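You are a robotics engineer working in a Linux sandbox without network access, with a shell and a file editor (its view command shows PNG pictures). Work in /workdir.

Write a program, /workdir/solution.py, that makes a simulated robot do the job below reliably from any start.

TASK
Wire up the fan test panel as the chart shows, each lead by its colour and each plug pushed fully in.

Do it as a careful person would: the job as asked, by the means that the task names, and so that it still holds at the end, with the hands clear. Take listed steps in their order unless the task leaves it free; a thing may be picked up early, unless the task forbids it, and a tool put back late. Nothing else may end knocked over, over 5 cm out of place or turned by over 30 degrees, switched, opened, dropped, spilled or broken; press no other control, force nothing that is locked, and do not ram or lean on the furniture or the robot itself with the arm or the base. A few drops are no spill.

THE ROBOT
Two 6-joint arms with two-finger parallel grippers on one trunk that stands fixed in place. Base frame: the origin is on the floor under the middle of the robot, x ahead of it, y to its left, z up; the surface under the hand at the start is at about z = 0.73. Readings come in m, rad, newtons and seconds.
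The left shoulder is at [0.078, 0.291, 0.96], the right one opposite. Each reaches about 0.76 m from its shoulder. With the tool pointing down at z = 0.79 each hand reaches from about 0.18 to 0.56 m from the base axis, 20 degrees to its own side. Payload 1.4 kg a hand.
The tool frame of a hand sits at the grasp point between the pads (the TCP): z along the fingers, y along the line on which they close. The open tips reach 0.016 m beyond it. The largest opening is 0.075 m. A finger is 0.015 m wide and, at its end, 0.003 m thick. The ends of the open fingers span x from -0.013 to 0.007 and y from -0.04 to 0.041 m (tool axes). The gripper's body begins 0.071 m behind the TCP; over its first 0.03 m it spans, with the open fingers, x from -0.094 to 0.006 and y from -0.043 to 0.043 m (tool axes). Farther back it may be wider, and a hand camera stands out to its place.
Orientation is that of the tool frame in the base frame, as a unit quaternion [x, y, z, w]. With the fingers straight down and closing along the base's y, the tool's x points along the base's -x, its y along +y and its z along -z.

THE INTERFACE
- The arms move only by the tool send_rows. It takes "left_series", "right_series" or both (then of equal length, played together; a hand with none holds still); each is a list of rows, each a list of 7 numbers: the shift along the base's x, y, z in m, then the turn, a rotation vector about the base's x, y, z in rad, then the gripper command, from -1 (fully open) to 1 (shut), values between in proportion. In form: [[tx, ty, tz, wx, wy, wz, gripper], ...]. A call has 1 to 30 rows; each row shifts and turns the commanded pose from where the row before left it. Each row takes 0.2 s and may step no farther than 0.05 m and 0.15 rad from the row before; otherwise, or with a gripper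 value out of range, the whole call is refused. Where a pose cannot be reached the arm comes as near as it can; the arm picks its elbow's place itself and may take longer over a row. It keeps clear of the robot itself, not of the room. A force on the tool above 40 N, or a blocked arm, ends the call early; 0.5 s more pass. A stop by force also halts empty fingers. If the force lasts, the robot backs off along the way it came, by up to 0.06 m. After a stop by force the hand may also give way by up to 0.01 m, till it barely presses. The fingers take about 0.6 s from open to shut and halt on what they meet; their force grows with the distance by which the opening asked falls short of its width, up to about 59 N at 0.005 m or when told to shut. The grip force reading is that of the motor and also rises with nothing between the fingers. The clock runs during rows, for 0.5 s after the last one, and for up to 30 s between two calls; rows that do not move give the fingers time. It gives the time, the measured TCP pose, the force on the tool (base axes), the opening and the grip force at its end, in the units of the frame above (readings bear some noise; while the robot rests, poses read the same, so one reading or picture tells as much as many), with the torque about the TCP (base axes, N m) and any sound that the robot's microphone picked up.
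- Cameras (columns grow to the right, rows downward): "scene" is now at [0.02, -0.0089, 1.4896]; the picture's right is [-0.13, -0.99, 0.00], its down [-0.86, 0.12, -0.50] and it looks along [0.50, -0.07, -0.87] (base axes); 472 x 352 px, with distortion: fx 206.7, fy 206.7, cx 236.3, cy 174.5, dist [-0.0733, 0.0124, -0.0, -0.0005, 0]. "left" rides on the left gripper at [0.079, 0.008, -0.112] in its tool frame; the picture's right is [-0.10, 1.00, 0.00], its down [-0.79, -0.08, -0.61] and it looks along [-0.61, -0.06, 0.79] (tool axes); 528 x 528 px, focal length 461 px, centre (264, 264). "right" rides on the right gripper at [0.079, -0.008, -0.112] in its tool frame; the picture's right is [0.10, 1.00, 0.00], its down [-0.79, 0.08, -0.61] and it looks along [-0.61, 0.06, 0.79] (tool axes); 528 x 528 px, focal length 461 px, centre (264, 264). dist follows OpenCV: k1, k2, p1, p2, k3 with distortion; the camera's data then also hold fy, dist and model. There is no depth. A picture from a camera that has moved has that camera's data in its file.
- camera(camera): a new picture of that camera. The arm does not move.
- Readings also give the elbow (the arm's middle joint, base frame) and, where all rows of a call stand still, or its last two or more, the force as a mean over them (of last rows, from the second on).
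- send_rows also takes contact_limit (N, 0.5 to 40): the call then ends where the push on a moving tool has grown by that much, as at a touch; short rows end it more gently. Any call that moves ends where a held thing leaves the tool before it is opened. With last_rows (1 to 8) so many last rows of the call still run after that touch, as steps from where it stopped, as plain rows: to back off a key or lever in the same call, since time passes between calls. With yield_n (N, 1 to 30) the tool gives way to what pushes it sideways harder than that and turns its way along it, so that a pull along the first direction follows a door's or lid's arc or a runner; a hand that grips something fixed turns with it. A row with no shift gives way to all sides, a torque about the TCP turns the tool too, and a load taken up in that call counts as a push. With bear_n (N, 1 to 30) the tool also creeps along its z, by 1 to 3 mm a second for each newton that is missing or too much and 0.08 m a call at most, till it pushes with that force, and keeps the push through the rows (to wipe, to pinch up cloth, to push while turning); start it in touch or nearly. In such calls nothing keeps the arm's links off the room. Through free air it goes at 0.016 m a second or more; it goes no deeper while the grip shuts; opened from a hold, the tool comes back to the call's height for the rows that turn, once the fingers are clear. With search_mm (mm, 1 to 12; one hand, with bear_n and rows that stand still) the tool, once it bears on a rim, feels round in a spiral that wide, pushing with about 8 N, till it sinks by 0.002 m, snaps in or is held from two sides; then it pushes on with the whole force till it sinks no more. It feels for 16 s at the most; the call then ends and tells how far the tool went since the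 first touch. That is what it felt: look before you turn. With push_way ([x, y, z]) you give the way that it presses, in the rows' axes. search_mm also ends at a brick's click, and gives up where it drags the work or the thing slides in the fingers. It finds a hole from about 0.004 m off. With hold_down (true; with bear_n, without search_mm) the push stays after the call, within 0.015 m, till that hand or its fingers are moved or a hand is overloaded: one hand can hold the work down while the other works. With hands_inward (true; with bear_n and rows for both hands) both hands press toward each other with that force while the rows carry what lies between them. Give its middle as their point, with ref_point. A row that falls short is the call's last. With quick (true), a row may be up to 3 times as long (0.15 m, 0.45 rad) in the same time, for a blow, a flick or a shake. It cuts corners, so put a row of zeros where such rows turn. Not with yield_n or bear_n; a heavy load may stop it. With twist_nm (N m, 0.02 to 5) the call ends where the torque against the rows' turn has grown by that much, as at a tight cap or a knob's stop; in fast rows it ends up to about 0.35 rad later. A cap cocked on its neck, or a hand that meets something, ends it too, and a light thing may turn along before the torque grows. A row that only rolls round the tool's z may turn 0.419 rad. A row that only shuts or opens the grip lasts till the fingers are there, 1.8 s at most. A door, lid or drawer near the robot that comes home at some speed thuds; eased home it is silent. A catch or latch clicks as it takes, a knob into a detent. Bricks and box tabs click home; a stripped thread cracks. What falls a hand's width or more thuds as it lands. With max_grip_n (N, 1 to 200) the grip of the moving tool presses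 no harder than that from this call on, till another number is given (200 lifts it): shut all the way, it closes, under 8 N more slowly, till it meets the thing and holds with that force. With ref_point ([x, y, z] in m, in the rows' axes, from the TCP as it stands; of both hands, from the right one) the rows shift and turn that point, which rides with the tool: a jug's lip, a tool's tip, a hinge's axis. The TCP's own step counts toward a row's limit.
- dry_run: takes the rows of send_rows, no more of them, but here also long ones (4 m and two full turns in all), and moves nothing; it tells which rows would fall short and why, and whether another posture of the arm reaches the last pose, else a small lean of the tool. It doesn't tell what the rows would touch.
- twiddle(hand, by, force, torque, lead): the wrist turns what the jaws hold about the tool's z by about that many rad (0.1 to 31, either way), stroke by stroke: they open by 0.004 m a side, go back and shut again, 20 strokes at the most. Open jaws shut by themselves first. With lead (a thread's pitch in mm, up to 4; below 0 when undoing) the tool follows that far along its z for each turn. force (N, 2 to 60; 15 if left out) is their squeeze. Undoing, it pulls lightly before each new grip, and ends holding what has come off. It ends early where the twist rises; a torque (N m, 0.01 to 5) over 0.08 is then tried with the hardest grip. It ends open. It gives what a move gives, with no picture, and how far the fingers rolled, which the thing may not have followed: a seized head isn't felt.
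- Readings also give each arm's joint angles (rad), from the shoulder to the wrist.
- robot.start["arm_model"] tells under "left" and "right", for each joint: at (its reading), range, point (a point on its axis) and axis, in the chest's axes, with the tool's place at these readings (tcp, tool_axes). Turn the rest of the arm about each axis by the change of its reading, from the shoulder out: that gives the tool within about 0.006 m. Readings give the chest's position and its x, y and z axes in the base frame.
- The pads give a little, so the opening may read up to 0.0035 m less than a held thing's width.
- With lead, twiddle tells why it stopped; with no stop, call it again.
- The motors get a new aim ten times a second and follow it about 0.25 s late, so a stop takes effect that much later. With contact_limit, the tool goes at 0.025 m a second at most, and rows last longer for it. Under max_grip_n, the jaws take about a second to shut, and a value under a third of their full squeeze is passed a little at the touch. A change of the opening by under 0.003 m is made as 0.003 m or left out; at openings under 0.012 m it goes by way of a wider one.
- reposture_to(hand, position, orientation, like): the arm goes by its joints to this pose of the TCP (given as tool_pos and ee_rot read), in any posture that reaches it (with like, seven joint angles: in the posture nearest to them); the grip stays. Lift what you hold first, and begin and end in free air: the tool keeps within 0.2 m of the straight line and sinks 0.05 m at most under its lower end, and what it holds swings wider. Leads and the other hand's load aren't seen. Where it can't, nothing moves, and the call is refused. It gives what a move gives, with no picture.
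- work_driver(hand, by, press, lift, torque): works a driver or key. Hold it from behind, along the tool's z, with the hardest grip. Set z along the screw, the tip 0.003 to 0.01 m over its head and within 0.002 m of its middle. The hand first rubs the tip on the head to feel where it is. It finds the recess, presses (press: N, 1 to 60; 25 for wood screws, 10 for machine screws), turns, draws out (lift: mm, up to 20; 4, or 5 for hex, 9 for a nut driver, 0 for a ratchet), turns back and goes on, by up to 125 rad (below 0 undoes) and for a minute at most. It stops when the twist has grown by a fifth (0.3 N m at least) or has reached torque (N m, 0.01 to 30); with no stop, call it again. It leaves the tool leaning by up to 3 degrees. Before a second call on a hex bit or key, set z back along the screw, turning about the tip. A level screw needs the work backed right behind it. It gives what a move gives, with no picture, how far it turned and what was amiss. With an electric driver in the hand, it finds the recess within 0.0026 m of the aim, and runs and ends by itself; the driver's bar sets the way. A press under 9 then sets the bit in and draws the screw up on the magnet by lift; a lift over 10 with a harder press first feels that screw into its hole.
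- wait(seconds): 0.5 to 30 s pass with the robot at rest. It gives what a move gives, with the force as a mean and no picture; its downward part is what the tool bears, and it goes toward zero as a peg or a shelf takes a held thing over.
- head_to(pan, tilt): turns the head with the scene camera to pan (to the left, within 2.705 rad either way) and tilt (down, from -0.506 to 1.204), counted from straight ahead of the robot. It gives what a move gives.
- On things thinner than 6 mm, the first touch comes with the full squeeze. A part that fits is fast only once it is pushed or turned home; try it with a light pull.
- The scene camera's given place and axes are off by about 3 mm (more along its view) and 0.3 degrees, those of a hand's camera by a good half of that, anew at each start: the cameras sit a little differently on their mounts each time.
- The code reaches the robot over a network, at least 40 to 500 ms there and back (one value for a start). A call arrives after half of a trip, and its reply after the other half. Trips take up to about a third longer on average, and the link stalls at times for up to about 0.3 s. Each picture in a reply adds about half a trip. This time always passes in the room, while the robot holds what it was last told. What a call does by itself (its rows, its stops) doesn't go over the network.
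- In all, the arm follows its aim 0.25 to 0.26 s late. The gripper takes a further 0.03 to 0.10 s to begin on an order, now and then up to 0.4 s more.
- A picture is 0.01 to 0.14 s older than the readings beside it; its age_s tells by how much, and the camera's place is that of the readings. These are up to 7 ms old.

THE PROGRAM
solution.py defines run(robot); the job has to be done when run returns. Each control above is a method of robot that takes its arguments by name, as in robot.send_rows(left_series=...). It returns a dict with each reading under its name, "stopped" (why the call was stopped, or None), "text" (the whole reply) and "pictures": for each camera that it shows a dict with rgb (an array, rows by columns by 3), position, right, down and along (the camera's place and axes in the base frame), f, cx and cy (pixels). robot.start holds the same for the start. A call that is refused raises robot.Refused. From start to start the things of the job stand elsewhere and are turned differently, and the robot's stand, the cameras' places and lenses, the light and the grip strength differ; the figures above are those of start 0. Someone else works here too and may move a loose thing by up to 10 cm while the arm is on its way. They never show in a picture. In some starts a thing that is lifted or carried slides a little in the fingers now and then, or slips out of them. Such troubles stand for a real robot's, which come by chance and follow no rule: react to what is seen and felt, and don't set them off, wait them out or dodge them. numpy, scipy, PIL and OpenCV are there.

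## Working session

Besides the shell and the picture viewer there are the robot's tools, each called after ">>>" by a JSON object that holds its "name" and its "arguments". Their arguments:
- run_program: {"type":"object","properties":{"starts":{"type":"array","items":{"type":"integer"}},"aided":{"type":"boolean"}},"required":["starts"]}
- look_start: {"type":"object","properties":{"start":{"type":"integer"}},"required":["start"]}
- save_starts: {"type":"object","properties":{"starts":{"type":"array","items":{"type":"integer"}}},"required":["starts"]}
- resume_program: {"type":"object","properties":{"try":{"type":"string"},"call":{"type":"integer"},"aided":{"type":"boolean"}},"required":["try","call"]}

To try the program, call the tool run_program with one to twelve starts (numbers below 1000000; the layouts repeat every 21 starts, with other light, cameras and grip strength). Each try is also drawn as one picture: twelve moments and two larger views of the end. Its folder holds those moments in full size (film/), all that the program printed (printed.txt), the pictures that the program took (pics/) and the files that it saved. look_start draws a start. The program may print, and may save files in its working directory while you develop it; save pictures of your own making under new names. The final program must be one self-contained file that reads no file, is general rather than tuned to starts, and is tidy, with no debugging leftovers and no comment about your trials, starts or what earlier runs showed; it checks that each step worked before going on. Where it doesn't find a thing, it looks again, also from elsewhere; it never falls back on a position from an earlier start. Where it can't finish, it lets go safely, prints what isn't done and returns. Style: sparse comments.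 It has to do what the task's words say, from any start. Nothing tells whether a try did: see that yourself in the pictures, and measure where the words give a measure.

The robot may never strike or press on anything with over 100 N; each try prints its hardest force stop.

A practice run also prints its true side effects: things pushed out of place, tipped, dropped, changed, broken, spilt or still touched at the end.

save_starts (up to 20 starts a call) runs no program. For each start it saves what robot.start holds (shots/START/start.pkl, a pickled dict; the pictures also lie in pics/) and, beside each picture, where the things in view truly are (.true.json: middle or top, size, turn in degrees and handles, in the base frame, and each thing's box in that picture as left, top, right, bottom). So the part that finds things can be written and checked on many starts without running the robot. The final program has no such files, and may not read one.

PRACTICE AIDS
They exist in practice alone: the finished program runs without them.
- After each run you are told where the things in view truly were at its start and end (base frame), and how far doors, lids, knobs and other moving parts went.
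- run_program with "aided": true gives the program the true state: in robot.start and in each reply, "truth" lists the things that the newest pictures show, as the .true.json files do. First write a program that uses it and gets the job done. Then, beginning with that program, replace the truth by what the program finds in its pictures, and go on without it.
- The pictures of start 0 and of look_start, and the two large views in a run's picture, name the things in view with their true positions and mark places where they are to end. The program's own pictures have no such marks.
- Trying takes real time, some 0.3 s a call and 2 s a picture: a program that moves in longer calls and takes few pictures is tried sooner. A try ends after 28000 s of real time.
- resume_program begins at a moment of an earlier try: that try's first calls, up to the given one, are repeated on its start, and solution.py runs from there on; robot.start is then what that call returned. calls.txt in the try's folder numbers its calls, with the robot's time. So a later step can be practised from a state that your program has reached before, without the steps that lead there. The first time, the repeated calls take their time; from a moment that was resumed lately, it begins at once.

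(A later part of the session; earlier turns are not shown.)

View /workdir/v/a.png

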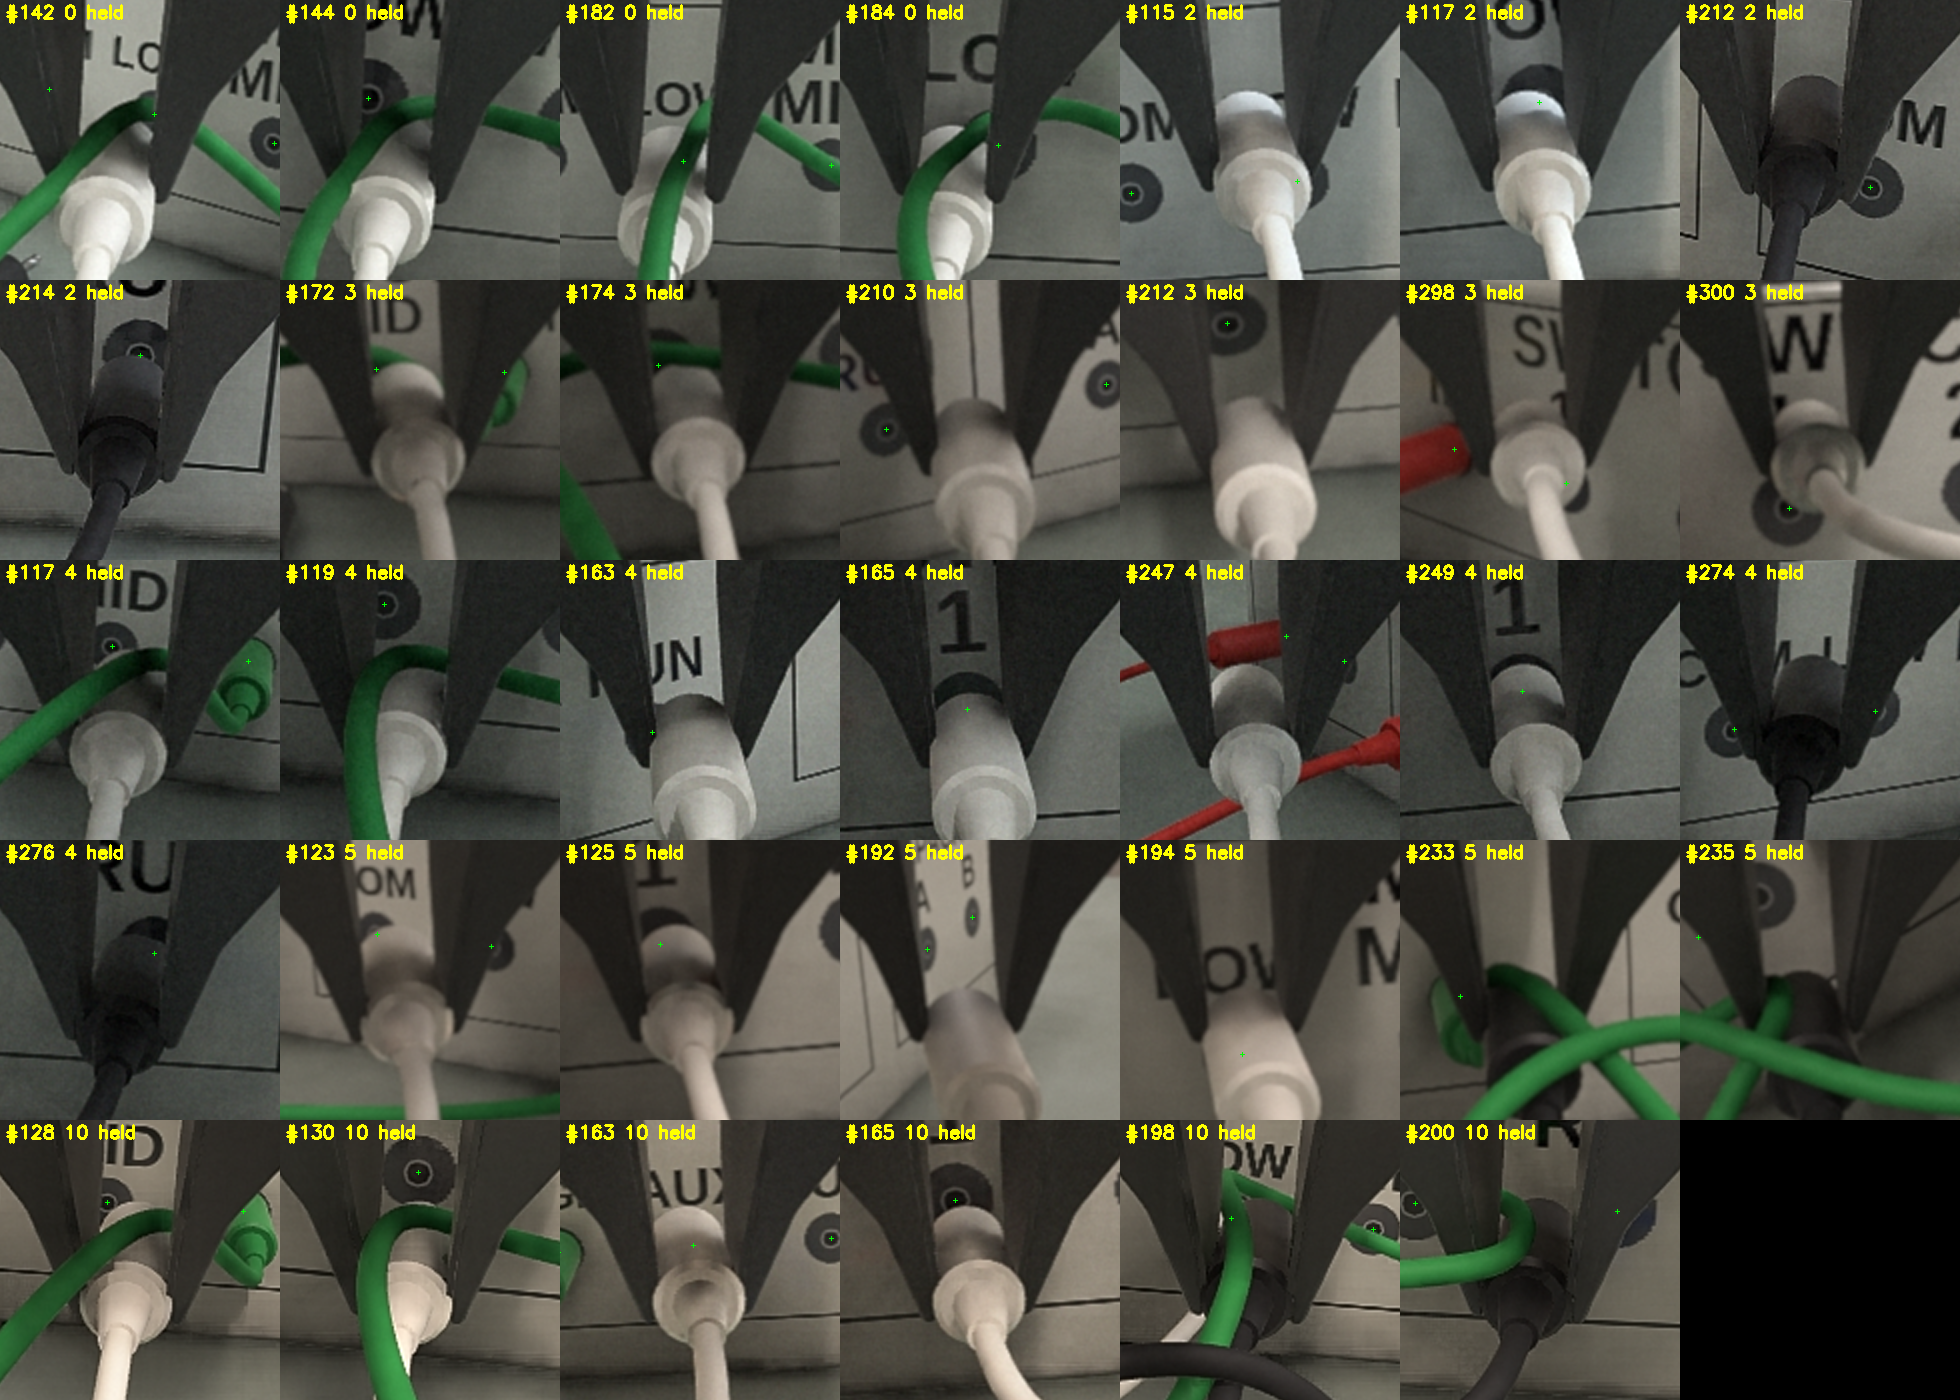

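```bash
cd /workdir && for s in 0 2 3 4 5 10; do echo == $s; grep -E '^(PLAN|seat |test|down)' runs/008_start$s/notes.txt | awk '/^PLAN/{printf "\n%s %s:",$2,$3;next} /^down/{printf " d%s",substr($0,6);next} /^test/{for(i=1;i<=NF;i++) if($i=="gain") printf " g%.1f",$(i+1);next} {printf " s%s%s",$2,($NF=="snap"?"*":"")}' | grep ' g' | cut -c1-150; done; grep -n -A75 'PLAN red IN' runs/008_start5/notes.txt | grep -v '   #.*camera' | tail -42 | cut -c1-190
```

```text
== 0
red IN: d[-1.07 -0.65  1.28] g-3.2 g5.9 s21* s24
red L: d[6.57 0.42 1.24] g9.2 s21 s24* s27
green HIGH: d[0.94 2.76 0.89] g8.9 s21 s24 s27 s30* s34
green 3: d[7.77 1.37 1.39] g7.3 s21* s24
white LOW: d[10.66  1.7   5.17] g-5.0 g3.3 g4.2
white LOW: d[6.48 6.92 9.57] g-6.8 g-5.7 g29.8 s21 s24 s27 s30 s34 s34
== 2
red IN: d[-1.31  0.43  1.06] g7.6 s21* s24
red L: d[0.02 0.45 1.53] g8.4 s21* s24
green HIGH: d[-0.9  -0.26  2.44] g9.5 s21* s24
green 3: d[-0.87  0.47  1.55] g2.9 g8.9 s21 s24 s27 s30* s34
white LOW: d[7.25 2.22 4.15] g8.2 s21* s24
black RUN: d[-0.92 -0.24  2.29] g9.7 s21* s24
blue COM: d[ 0.36 -3.9   0.36] g10.1 s21* s24
== 3
red L: d[1.55 0.25 1.67] g2.7 g3.3 g-2.7 g2.9 g-4.2 g4.5 g5.7 s21* s24
red IN: d[ 5.17 -1.75  1.57] g-3.6 g5.3 s21 s24 s27* s30
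green HIGH: d[ 6.26 -1.82  1.65] g7.8 s21* s24
green 3: d[ 4.28 -0.35  1.43] g7.8 s21* s24
white LOW: d[ 7.07 -0.37  3.49] g2.8 g3.1 g8.3 s21 s24 s27* s30
white 1: d[ 7.37 -2.24  4.86] g-6.2 g-4.3 g2.3 g2.3 g-3.4 g2.1
white 1: d[ 7.79 -1.35  9.67] g7.9 s21 s24 s27 s30 s34 s34
yellow 2: d[3.48 0.28 2.46] g4.8 s21 s24 s27* s30
yellow MID: d[ 4.79 -0.16  1.77] g3.6 g9.9 s21* s24
== 4
red L: d[-2.52  0.01  1.05] g8.8 s21* s24
red IN: d[ 4.15 -1.06  1.46] g7.8 s21* s24
green HIGH: d[4.12 0.09 2.62] g9.1 s21* s24
green 3: d[6.18 1.29 3.42] g8.4 s21* s24
white LOW: d[ 1.82 -0.39  1.76] g1.7 g11.4 s21 s24 s27 s30 s34 s34
white 1: d[ 7.06 -0.57  4.2 ] g2.8 g-5.8 g2.2 g2.2 g-4.0 g2.4 g2.6
white 1: d[7.53 0.38 5.32] g8.9 s21* s24
black RUN: d[3.74 0.78 5.49] g8.1 s21 s24 s27 s30 s34* s34
blue COM: d[ 6.78 -1.39  1.78] g9.5 s21* s24
blue N: d[ 6.46 -0.59  3.03] g4.9 s21* s24
orange AUX: d[6.76 0.2  4.72] g8.6 s21* s24
orange A: d[5.12 2.59 2.6 ] g-4.2 g7.9 s21* s24
yellow 2: d[ 7.79 -3.77  4.19] g-3.3 g7.3 s21 s24 s27 s30 s34* s34
yellow MID: d[6.01 0.61 2.13] g9.0 s21* s24
== 5
red L: d[-1.8  -0.56  0.92] g8.4 s21* s24
red IN: d[-1.84  0.36  0.99] g5.6 s21 s24 s27 s30 s34 s34
green 3: d[ 4.57 -0.13  3.67] g7.8 s21* s24
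green HIGH: d[ 7.07 -0.65  7.01] g8.0 s21* s24
white 1: d[ 4.49 -2.71  3.  ] g-3.2 g3.5 g-1.3 g2.3 g4.1 g5.2 s21* s24
white LOW: d[10.   -0.25  9.33] g6.8 s21 s24 s27 s30 s34 s34
orange AUX: d[2.48 0.85 0.88] g9.8 s21 s24 s27 s30* s34
orange A: d[ 5.88 -3.66  1.03] g7.2 s21* s24
== 10
red L: d[-1.04 -1.04  2.  ] g8.7 s21* s24
red IN: d[ 5.16 -1.99  2.12] g-1.6 g4.1 g6.4 s21 s24* s27
green HIGH: d[8.48 0.43 4.07] g9.2 s21* s24
green 3: d[6.93 0.74 2.91] g7.9 s21* s24
white LOW: d[3.09 2.29 2.19] g-2.7 g8.1 s21 s24* s27
white 1: d[ 4.67 -2.33  3.01] g6.3 s21* s24
black RUN: d[ 2.77 -0.37  1.01] g3.3 g3.6 g1.7 g2.6 g2.3 g2.2 g2.6
blue COM: d[2.4  0.03 0.97] g8.9 s21* s24
blue N: d[ 2.43 -1.58  3.88] g6.0 s21 s24* s27
orange A: d[ 1.92 -3.02  0.27] g-3.2 g7.7 s21* s24
orange AUX: d[ 5.14 -3.11  1.99] g8.4 s21* s24
yellow 2: d[ 7.54 -2.99  2.98] g2.8 g6.9 s21* s24
yellow MID: d[2.32 1.44 2.26] g5.0 s21 s24* s27
136-   #52 send_rows t=82.9 
137-      left at [-56.99 193.76  47.62] lag [ 2.26 11.13 -9.79  3.29  8.09  5.53] F [-2.3 -0.5  0.9] w 11.800 
138-steer [-8.52 -1.66 -5.58] error [ 0.7  -0.16]
139-   #53 send_rows t=84.0 
140-      left at [-46.81 193.99  52.51] lag [-0.97 11.29 -7.65 45.35  5.8   4.61] F [-5.5  0.9  1.1] w 11.800 
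142-left look [-0.17  0.31 -0.75  0.02  0.03 -0.02] at [-47.58 195.34  51.66]
143-held 1.000 [-22.13  -0.28  28.46] [-0.83 -0.    0.56] tip [  1.13 195.03  42.7 ]
144-steer [1.13 0.03 0.7 ] error [-0.03 -0.7 ]
145-   #55 send_rows t=86.4 
146-      left at [-42.18 193.65  54.74] lag [-2.6  12.72 -6.55 63.88  8.03  2.54] F [-13.3   0.1  -1.5] w 11.800 
147-test [7, 12] gain 5.561 tip [ 6.7  -1.79  4.75]
148-   #56 send_rows t=89.7 
149-      left at [-40.38 194.22  56.16] lag [-1.42  9.07 -6.32  9.55  5.9   1.8 ] F [-2.5 -0.5  0. ] w 11.800 
150-seat 21 tip [ 7.96 -1.18  3.37] 
151-   #57 send_rows t=93.0 stopped in row 13 (left hand): the arm was blocked; the commanded pose is now the measured one
152-      left at [-40.49 194.09  56.26] lag [0. 0. 0. 0. 0. 0.] F [ 0.3 -0.2 -5. ] w 11.800 
153-seat 24 tip [ 7.8  -1.33  3.25] 
154-   #58 send_rows t=96.4 stopped in row 12 (left hand): the arm was blocked; the commanded pose is now the measured one
155-      left at [-38.49 194.2   55.69] lag [0. 0. 0. 0. 0. 0.] F [-1.1 -0.7 -4.9] w 11.800 
156-seat 27 tip [ 9.78 -1.13  2.6 ] 
157-   #59 send_rows t=99.6 stopped in row 12 (left hand): the arm was blocked; the commanded pose is now the measured one
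158-      left at [-38.4  194.2   55.78] lag [0. 0. 0. 0. 0. 0.] F [-0.6 -0.3 -5.4] w 11.800 
159-seat 30 tip [ 9.83 -1.14  2.53] 
160-   #60 send_rows t=102.8 stopped in row 12 (left hand): the arm was blocked; the commanded pose is now the measured one
161-      left at [-38.2  193.89  56.16] lag [0. 0. 0. 0. 0. 0.] F [-2.7 -0.6 -6.5] w 11.800 
162-seat 34 tip [10.03 -1.44  2.89] 
163-   #61 send_rows t=106.1 stopped in row 12 (left hand): the arm was blocked; the commanded pose is now the measured one
164-      left at [-36.12 193.81  55.59] lag [0. 0. 0. 0. 0. 0.] F [-2.1 -1.1 -6.3] w 11.800 
165-seat 34 tip [12.14 -1.59  2.44] 
166-   #62 send_rows t=107.8 
167-      left at [-34.91 193.86  55.6 ] lag [-0.5  -0.76 -1.93  9.54  0.45  0.14] F [ 0.5  0.1 -0.1] w 23.700 
168-   #63 send_rows t=109.7 
169-      left at [-51.74 193.47 107.87] lag [ -3.55 -10.07 -11.46  30.87  -0.79  -1.93] F [ 0.4 -0.6 -2.9] w 23.700 
171-left look [ 0.42 -1.51  0.08  0.01 -0.1  -0.11] at [-51.85 192.85 107.92]
172-seated IN (np.float64(0.9404761904761905), array([-0.22734088,  0.30509412,  1.71554946]))
173-RESULT IN False 0.000
175-   #66 send_rows t=113.4 
176-      left at [-98.02 187.5  154.44] lag [  1.09  30.55 -17.03  23.64  11.61   0.69] F [-7.3  0.3 -0.7] w 74.700 
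178-left look [ 0.59 -0.12  0.87 -0.14 -0.06  0.06] at [-97.7  188.32 155.12]
179-  candidate [-61.86 220.71   4.77] -17.302 1.000
180-  candidate [-63.35 154.08   6.23] -4.798 0.987
181-PLAN green 3 [-48.4  152.82   5.96] -4.798
```

```bash
cd /workdir && grep -A190 'PLAN red L' runs/008_start3/notes.txt | grep -E '^(held|steer|test|left look|wide)' | cut -c1-150 | head -64
```

```text
left look [-0.44 -0.22 -1.21 -0.1   0.13  0.07] at [-101.76  284.2    38.89]
left look [ 0.02 -0.68  0.03 -0.06  0.01 -0.02] at [-100.68  284.1    18.41]
left look [-0.48  0.88 -0.28 -0.02 -0.09 -0.02] at [-102.83  282.1    81.44]
held 0.900 [-18.59   0.02  26.3 ] [-0.82 -0.    0.57] tip [-58.98 276.54  70.14]
left look [-0.68  0.2  -0.19 -0.12  0.04 -0.04] at [-51.81 300.75  48.19]
wide fit 0.900 0.700
held 0.900 [-17.71   0.09  24.39] [-0.82 -0.    0.57] tip [ -9.35 300.76  38.37]
steer [-9.35 -4.24 -3.63] error [ 0.28 -1.92]
steer [-10.7   -2.87  -6.48] error [-1.72  0.24]
steer [-10.18  -4.98  -6.27] error [0.64 0.35]
left look [-0.58 -0.03 -1.3  -0.02  0.06 -0.04] at [-45.61 299.46  48.27]
held 0.900 [-17.67   0.01  24.37] [-0.82 -0.    0.57] tip [ -3.01 298.86  39.27]
steer [-0.   -5.44 -3.08] error [5.44 3.08]
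steer [-0.2  -3.85 -3.03] error [3.85 3.03]
steer [0.79 1.3  1.5 ] error [-1.3 -1.5]
steer [1.01 0.66 1.72] error [-0.66 -1.72]
test [7, 12] gain 2.710 tip [ 3.72 -0.14  3.64]
left look [ 0.38 -0.01  0.28 -0.04 -0.02 -0.01] at [-51.5  303.9   50.31]
held 0.750 [-19.27  -0.13  26.33] [-0.84 -0.01  0.55] tip [ -6.68 304.13  39.94]
steer [-6.68 -0.87 -2.06] error [-1.98 -1.98]
steer [-7.88 -1.98 -5.43] error [-1.4   0.78]
steer [-5.27 -3.09 -3.39] error [0.84 0.28]
steer [-5.27 -2.85 -3.35] error [0.61 0.23]
left look [-0.21  0.13 -0.54 -0.02  0.07 -0.01] at [-45.53 301.54  51.1 ]
held 0.750 [-19.28  -0.11  26.36] [-0.84 -0.    0.55] tip [ -0.57 301.18  41.23]
steer [-0.57 -3.82 -0.77] error [3.82 0.77]
steer [-0.23 -2.08 -0.8 ] error [2.08 0.8 ]
steer [-0.3  -1.14 -0.82] error [1.14 0.82]
steer [-0.27 -1.46 -0.82] error [1.46 0.82]
test [7, 12] gain 3.256 tip [ 2.99 -2.47  1.75]
test [15] gain -2.685 tip [-5.96 -4.33 -4.12]
left look [ 0.1  -0.26  0.16 -0.03 -0.01 -0.03] at [-45.45 302.75  52.72]
held 0.800 [-19.72  -0.28  27.  ] [-0.84 -0.01  0.54] tip [  0.2  302.71  42.45]
steer [ 0.2  -2.29 -1.35] error [2.37 1.47]
steer [ 0.37 -0.22 -0.78] error [0.38 1.01]
steer [ 0.33 -0.18 -0.86] error [0.32 1.07]
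steer [ 0.48 -0.13 -0.74] error [0.34 1.04]
left look [-0.68  0.59 -0.41 -0.01  0.06  0.  ] at [-44.83 303.66  53.77]
held 0.750 [-19.8   -0.15  26.93] [-0.84 -0.    0.54] tip [  0.8  303.85  43.46]
steer [ 0.8  -1.15 -0.34] error [1.15 0.34]
steer [0.81 0.99 0.31] error [-0.99 -0.31]
steer [0.95 0.76 0.47] error [-0.76 -0.47]
test [7, 12] gain 2.879 tip [ 3.83 -0.18  3.59]
test [15] gain -4.220 tip [-6.27 -1.59 -2.52]
left look [ 0.34 -0.33  0.01 -0.01  0.01  0.02] at [-43.87 304.77  53.37]
held 0.750 [-19.47  -0.12  26.69] [-0.84 -0.    0.55] tip [  1.3  304.96  42.78]
steer [ 1.3  -0.04  2.58] error [ 0.58 -1.79]
steer [1.   1.34 2.42] error [-0.92 -1.81]
steer [2.19 1.35 2.7 ] error [-0.43 -1.39]
steer [2.48 1.48 2.64] error [-0.43 -1.15]
left look [-0.52  0.28 -0.32  0.02  0.04  0.01] at [-41.42 304.99  52.99]
held 0.750 [-19.46  -0.16  26.65] [-0.84 -0.    0.55] tip [  3.75 305.09  42.53]
steer [3.75 0.09 2.33] error [-0.09 -2.33]
steer [4.47 1.35 2.51] error [-1.35 -2.51]
steer [6.97 1.13 2.73] error [-1.13 -2.73]
steer [7.44 1.27 2.32] error [-1.27 -2.32]
test [7, 12] gain 4.464 tip [11.9   0.09  2.21]
test [15] gain 5.658 tip [13.1  -0.09  2.78]
left look [ 0.31 -0.72  0.68 -0.02 -0.05 -0.03] at [-45.14 302.39 102.55]
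left look [ 0.39 -0.53  0.79 -0.   -0.1  -0.1 ] at [-116.03  210.83  152.29]
left look [ 0.29 -0.39 -0.11  0.05 -0.03 -0.03] at [-102.62  214.23   43.13]
```

```bash
cd /workdir && ls && wc -l src/*.py && cat src/a_base.py
```

```text
back.pkl
build.py
ends.py
g1.py
g10.py
g11.py
g12.py
g13.py
g14.py
g15.py
g16.py
g17.py
g18.py
g19.py
g2.py
g20.py
g21.py
g22.py
g23.py
g24.py
g3.py
g4.py
g5.py
g6.py
g7.py
g8.py
g9.py
harness.py
kin.py
look.py
mont.py
obs.pkl
pan.py
pics
plugobs.pkl
r1.py
r2.py
r3.py
replay.py
reshow.py
runs
shots
solution.py
src
start0
t1.py
v
x1.py
x2.py
x3.py
  297 src/a_base.py
  261 src/b_panel.py
  173 src/c_plugs.py
  197 src/d_arm.py
  435 src/e_task.py
 1363 total
"""Wires up the fan test panel.

Work is done in the panel's frame: the origin lies on the table under the middle of the
socket face, x points into the panel, y to the left, z up. A plug is given by the middle
of its shoulder (where the pin leaves the barrel) and the direction of its pin.
"""
import itertools

import cv2
import numpy as np
from scipy.ndimage import gaussian_filter, gaussian_filter1d, map_coordinates, maximum_filter
from scipy.optimize import linear_sum_assignment
from scipy.spatial.transform import Rotation

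TABLE_Z = 0.73
X, Y, Z = np.eye(3)

NAMES = 'L N IN 1 2 3 COM LOW MID HIGH AUX RUN A B'.split()
SOCKET_Y = np.array([305, 265, 195, 155, 115, 75, 5, -35, -75, -115, -155, -195, -265, -305]) / 1000
SOCKET_Z, SOCKET_R = 0.042, 0.0075
GROUPS = [(0, 1), (2, 5), (6, 11), (12, 13)]
FRAME_SIDE, FRAME_TOP, FRAME_BOTTOM = 0.0266, 0.0851, 0.0182
# The panel's case and the parts on top of it.
PANEL = [np.array([[0, -0.34, 0], [0.11, 0.34, 0.092]]), np.array([[0.017, -0.33, 0], [0.11, 0.33, 0.155]])]

PIN, BARREL, RELIEF, RADIUS, AXIS_Z = 0.014, 0.030, 0.0115, 0.0069, 0.0065
HUES = {'red': 28, 'orange': 57, 'yellow': 81, 'green': 170, 'blue': 245}
COLOURS = list(HUES) + ['black', 'white']

JOINTS = [0, 1, 3, 4, 5, 6]
STICTION = np.array([5, 12, 9, 8, 5, 6]) / 1000
STIFFNESS = np.array([75, 75, 75, 10, 10, 10])
PLAY = 0.0028
MOUNT = {'left': ([0.079, 0.0078, -0.1119], [-0.49642, -0.54776, 1.60167]),
         'right': ([0.079, -0.0078, -0.1119], [-0.53348, -0.48403, 1.41548])}
# One shut finger as the hand camera sees it, in tool axes.
FINGER = np.array([[8, 23, -68], [7, 23, -54], [6, 7, -10], [6, 2.1, 16], [5.5, 0.1, 16.5],
                   [-7.5, 1, 19.5], [-46, 1.8, -26], [-60, 2, -62]]) / 1000
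FINGER_PAD = np.array([[7, 23, -54], [5.5, 0.1, 16.5], [5, 4, -52], [6, 4, -70]]) / 1000
GAP = 0.075


def turn(w):
    return Rotation.from_rotvec(w).as_matrix()


def rotvec(R):
    return Rotation.from_matrix(R).as_rotvec()


def unit(v):
    return v / np.linalg.norm(v, axis=-1, keepdims=True)


def norm(v):
    return float(np.linalg.norm(v))


def wrap(a):
    return (a + np.pi) % (2 * np.pi) - np.pi


def heading(yaw):
    return np.array([np.cos(yaw), np.sin(yaw), 0.0])


def attitude(yaw, pitch):
    """Tool axes with the fingers leaning forward from straight down by pitch."""
    return turn(Z * yaw) @ turn(-Y * pitch) @ np.diag([-1.0, 1.0, -1.0])


def on_face(y, z):
    y, z = np.broadcast_arrays(y, z)
    return np.stack([np.zeros(y.shape), y, z], -1)


def socket(k):
    return np.array([0.0, SOCKET_Y[k], SOCKET_Z])


def robust_fit(residuals, noise, prior, steps=6):
    """Gauss-Newton with Cauchy weights about a zero-mean prior. Gives mean, covariance, weights."""
    x, info = np.zeros(len(prior)), np.linalg.inv(prior)
    r = residuals(x)
    jac = np.stack([(residuals(e * 1e-5) - r) / 1e-5 for e in np.eye(len(x))], 1)
    for step in range(steps):
        scale = 2 * noise * max(1.0, 2.0 ** (steps - 3 - step))
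        w = 1 / (1 + (r / scale) ** 2)
        hess = info + jac.T @ (jac * (w / noise ** 2)[:, None])
        x = x - np.linalg.solve(hess, info @ x + jac.T @ (w * r / noise ** 2))
        r = residuals(x)
    return x, np.linalg.inv(hess), w


class Chain:
    """Kinematics of one arm in the base frame."""

    def __init__(self, model, chest):
        self.at = np.array(model['at'])[JOINTS]
        self.range = np.array(model['range'])[JOINTS]
        self.points = np.array(model['point'])[JOINTS] + chest
        self.axes = unit(np.array(model['axis'])[JOINTS])
        self.skews = [np.cross(np.eye(3), a) for a in self.axes]
        self.tcp = np.array(model['tcp']) + chest
        self.tool = Rotation.from_matrix(np.array(model['tool_axes']).T).as_matrix()

    def forward(self, q):
        """Tool position, axes, Jacobian and the joints' places."""
        R, t, axes, points = np.eye(3), np.zeros(3), [], []
        for a, p, k, angle in zip(self.axes, self.points, self.skews, q - self.at):
            axes.append(R @ a)
            points.append(R @ p + t)
            R = R @ (np.eye(3) + np.sin(angle) * k + (1 - np.cos(angle)) * k @ k)
            t = points[-1] - R @ p
        tcp, axes, points = R @ self.tcp + t, np.array(axes), np.array(points)
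        return tcp, R @ self.tool, np.r_[np.cross(axes, tcp - points).T, axes.T], points

    def inverse(self, p, R, q):
        """Joint angles near q that give the pose, or None."""
        for _ in range(30):
            tcp, tool, jac, _ = self.forward(q)
            error = np.r_[p - tcp, rotvec(R @ tool.T)]
            if np.abs(error).max() < 1e-5:
                return q
            step = np.linalg.solve(jac.T @ jac + 1e-4 * np.eye(6), jac.T @ error)
            q = q + step * min(1.0, 0.5 / np.abs(step).max())
        return None

    def load(self, q):
        """Rough torque of the arm's own weight on each joint."""
        tcp, tool, jac, at = self.forward(q)
        parts = [((at[1] + at[2]) / 2, 1.2, 2), ((at[2] + at[3]) / 2, 1.0, 3), (at[4], 0.6, 4),
                 (tcp - tool @ [0.044, 0, 0.11], 0.8, 6)]
        torque = np.zeros(6)
        for centre, mass, n in parts:
            torque[:n] += (jac[3:, :n].T * np.cross(centre - at[:n], -9.8 * mass * Z)).sum(1)
        return torque


class Calibration:
    """Kalman filter for where the hands truly are, fed by what they see of the panel.

    State: the panel's place and yaw, then for each arm its joint offsets, its sag, its
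    backlash and a short-lived rest of the pose error.
    """
    SIZE = 17
    REST = np.array([0.0008] * 3 + [0.0025] * 3)

    def __init__(self, chains):
        self.first = {side: 4 + self.SIZE * k for k, side in enumerate(chains)}
        self.chains = chains
        self.x = np.zeros(4 + 2 * self.SIZE)
        self.x[:3] = 0.5, 0, TABLE_Z
        self.cov = np.zeros((len(self.x),) * 2)
        self.cov[:4, :4] = np.diag([0.006, 0.004, 0.002, 0.01]) ** 2
        self.seen_at = {side: chain.at for side, chain in chains.items()}
        for side, k in self.first.items():
            jac = chains[side].forward(chains[side].at)[2][:3]
            info = np.diag(np.radians([1.5, 1.5, 2, 3, 3, 3]) ** -2) + jac.T @ jac / 0.01 ** 2
            self.cov[k:k + 6, k:k + 6] = np.linalg.inv(info)
            rest = np.r_[0.001, 0.003, 0.003, 0.0004, 0.0005, self.REST]
            self.cov[k + 6:k + self.SIZE, k + 6:k + self.SIZE] = np.diag(rest ** 2)
            self.x[k + 9:k + 11] = PLAY, -0.0008

    def to_panel(self, p, R):
        W = turn(-Z * self.x[3])
        return W @ (p - self.x[:3]), W @ R

    def to_base(self, p, R):
        W = turn(Z * self.x[3])
        return W @ p + self.x[:3], W @ R

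    def _terms(self, side, q, slack):
        terms = np.c_[np.eye(6), np.zeros((6, 5))]
        terms[[1, 2, 3], [6, 7, 8]] = (self.chains[side].load(q) - [0, 6, 4, 0, 0, 0])[1:4]
        terms[[0, 1], [9, 10]] = slack
        return terms

    def _memory(self, side, q):
        return np.exp(-norm(q - self.seen_at[side]) / 0.5)

    def pose(self, side, q, slack):
        k = self.first[side]
        own = self.x[k:k + self.SIZE]
        p, R = self.to_panel(*self.chains[side].forward(q + self._terms(side, q, slack) @ own[:11])[:2])
        rest = own[11:] * self._memory(side, q)
        return p + rest[:3], turn(rest[3:]) @ R

    def joints(self, side, p, R, seed, slack):
        """The readings at which the tool is truly at this pose, or None."""
        k = self.first[side]
        own, q = self.x[k:k + self.SIZE], seed
        for _ in range(2):
            rest = own[11:] * self._memory(side, q)
            true = self.chains[side].inverse(*self.to_base(p - rest[:3], turn(-rest[3:]) @ R), q)
            if true is None:
                return None
            q = true - self._terms(side, true, slack) @ own[:11]
        return q

    def expect(self, side, q, slack):
        """Moves the filter on to these readings and gives the covariance of the tool's pose."""
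        k = self.first[side]
        rest = slice(k + 11, k + self.SIZE)
        keep = min(self._memory(side, q), 0.95)
        self.x[rest] *= keep
        self.cov[rest] *= keep
        self.cov[:, rest] *= keep
        self.cov[rest, rest] += np.diag(self.REST ** 2) * (1 - keep ** 2)
        self.seen_at[side] = q
        terms, W = self._terms(side, q, slack), turn(-Z * self.x[3])
        jac = self.chains[side].forward(q + terms @ self.x[k:k + 11])[2]
        self.jac = np.zeros((6, len(self.x)))
        self.jac[:3, :3] = -W
        self.jac[:, 3] = -np.r_[np.cross(Z, self.pose(side, q, slack)[0]), Z]
        self.jac[:, k:k + 11] = np.r_[W @ jac[:3], W @ jac[3:]] @ terms
        self.jac[:, rest] = np.eye(6)
        return self.jac @ self.cov @ self.jac.T

    def update(self, shift, cov):
        """Takes in the corrected pose (as a shift from the expected one) and its covariance."""
        prior = self.jac @ self.cov @ self.jac.T
        gain = self.cov @ self.jac.T @ np.linalg.inv(prior)
        self.x = self.x + gain @ shift
        self.cov = self.cov - gain @ (prior - cov) @ gain.T
        self.cov = (self.cov + self.cov.T) / 2


class View:
    """A picture with its camera's pose."""

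    def __init__(self, picture, p=None, R=None):
        self.rgb = picture['rgb'].astype(np.float32)
        self.grey = self.rgb.mean(2)
        self.f = np.array([picture['f'], picture.get('fy', picture['f'])])
        self.centre = np.array([picture['cx'], picture['cy']]) - 0.5
        self.dist = picture.get('dist')
        self.p = np.array(picture['position']) if p is None else p
        self.R = np.c_[picture['right'], picture['down'], picture['along']] if R is None else R
        self.free = np.ones(self.grey.shape, np.float32)
        self.tool = None
        self.registered = False
        self.evidence = None

    def project(self, points):
        local = (points - self.p) @ self.R
        uv = local[..., :2] / np.maximum(local[..., 2:], 1e-3)
        if self.dist is not None:
            r2 = np.minimum((uv ** 2).sum(-1, keepdims=True), 9.0)
            uv = uv * (1 + self.dist[0] * r2 + self.dist[1] * r2 ** 2)
        return uv * self.f + self.centre

    def at(self, uv, image, outside=0.0):
        if image.ndim == 3:
            return np.stack([self.at(uv, image[..., c], outside) for c in range(image.shape[2])], -1)
        return map_coordinates(image, [uv[..., 1], uv[..., 0]], order=1, cval=outside)

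    def sample(self, points):
        """Grey values at these points; NaN where they are hidden or out of the picture."""
        uv = self.project(points)
        return np.where(self.at(uv, self.free) > 0.99, self.at(uv, self.grey), np.nan)

    def warp(self, points, image):
        uv = np.clip(self.project(points), -9, 9999).astype(np.float32)
        return cv2.remap(image, uv[..., 0], uv[..., 1], cv2.INTER_LINEAR)

    def hit(self, uv, axis, level):
        """Where the rays through these pixels meet a plane square to that axis."""
        rays = np.concatenate([(uv - self.centre) / self.f, np.ones(uv.shape[:-1] + (1,))], -1) @ self.R.T
        return self.p + rays * ((level - self.p[axis]) / rays[..., axis])[..., None]

    def blocked(self, points, low, high):
        """Whether a box lies between the camera and each point."""
        rays = points - self.p + 1e-9
        a, b = (low - self.p) / rays, (high - self.p) / rays
        return np.maximum(np.minimum(a, b).max(-1), 0) < np.minimum(np.maximum(a, b).min(-1), 1)

    def moved(self, shift):
        """Camera pose after a shift and turn about the tool's point."""
        R = turn(shift[3:])
        return self.tool[0] + shift[:3] + R @ (self.p - self.tool[0]), R @ self.R

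    def move(self, shift):
        self.p, self.R = self.moved(shift)
        self.tool = self.tool[0] + shift[:3], turn(shift[3:]) @ self.tool[1]

    def mask_fingers(self, width):
        hidden = np.zeros(self.grey.shape, np.uint8)
        for sign, outline in itertools.product((-1, 1), (FINGER, FINGER_PAD)):
            points = (outline + Y * width / 2) * [1, sign, 1]
            uv = self.project(self.tool[0] + points @ self.tool[1].T)
            cv2.fillPoly(hidden, [np.round(uv * 8).astype(np.int32)], 1, shift=3)
        self.fingers = hidden.copy()
        hidden[int(0.745 * len(hidden)):] = 1
        self.free = 1 - cv2.dilate(hidden, np.ones((7, 7), np.uint8)).astype(np.float32)
```

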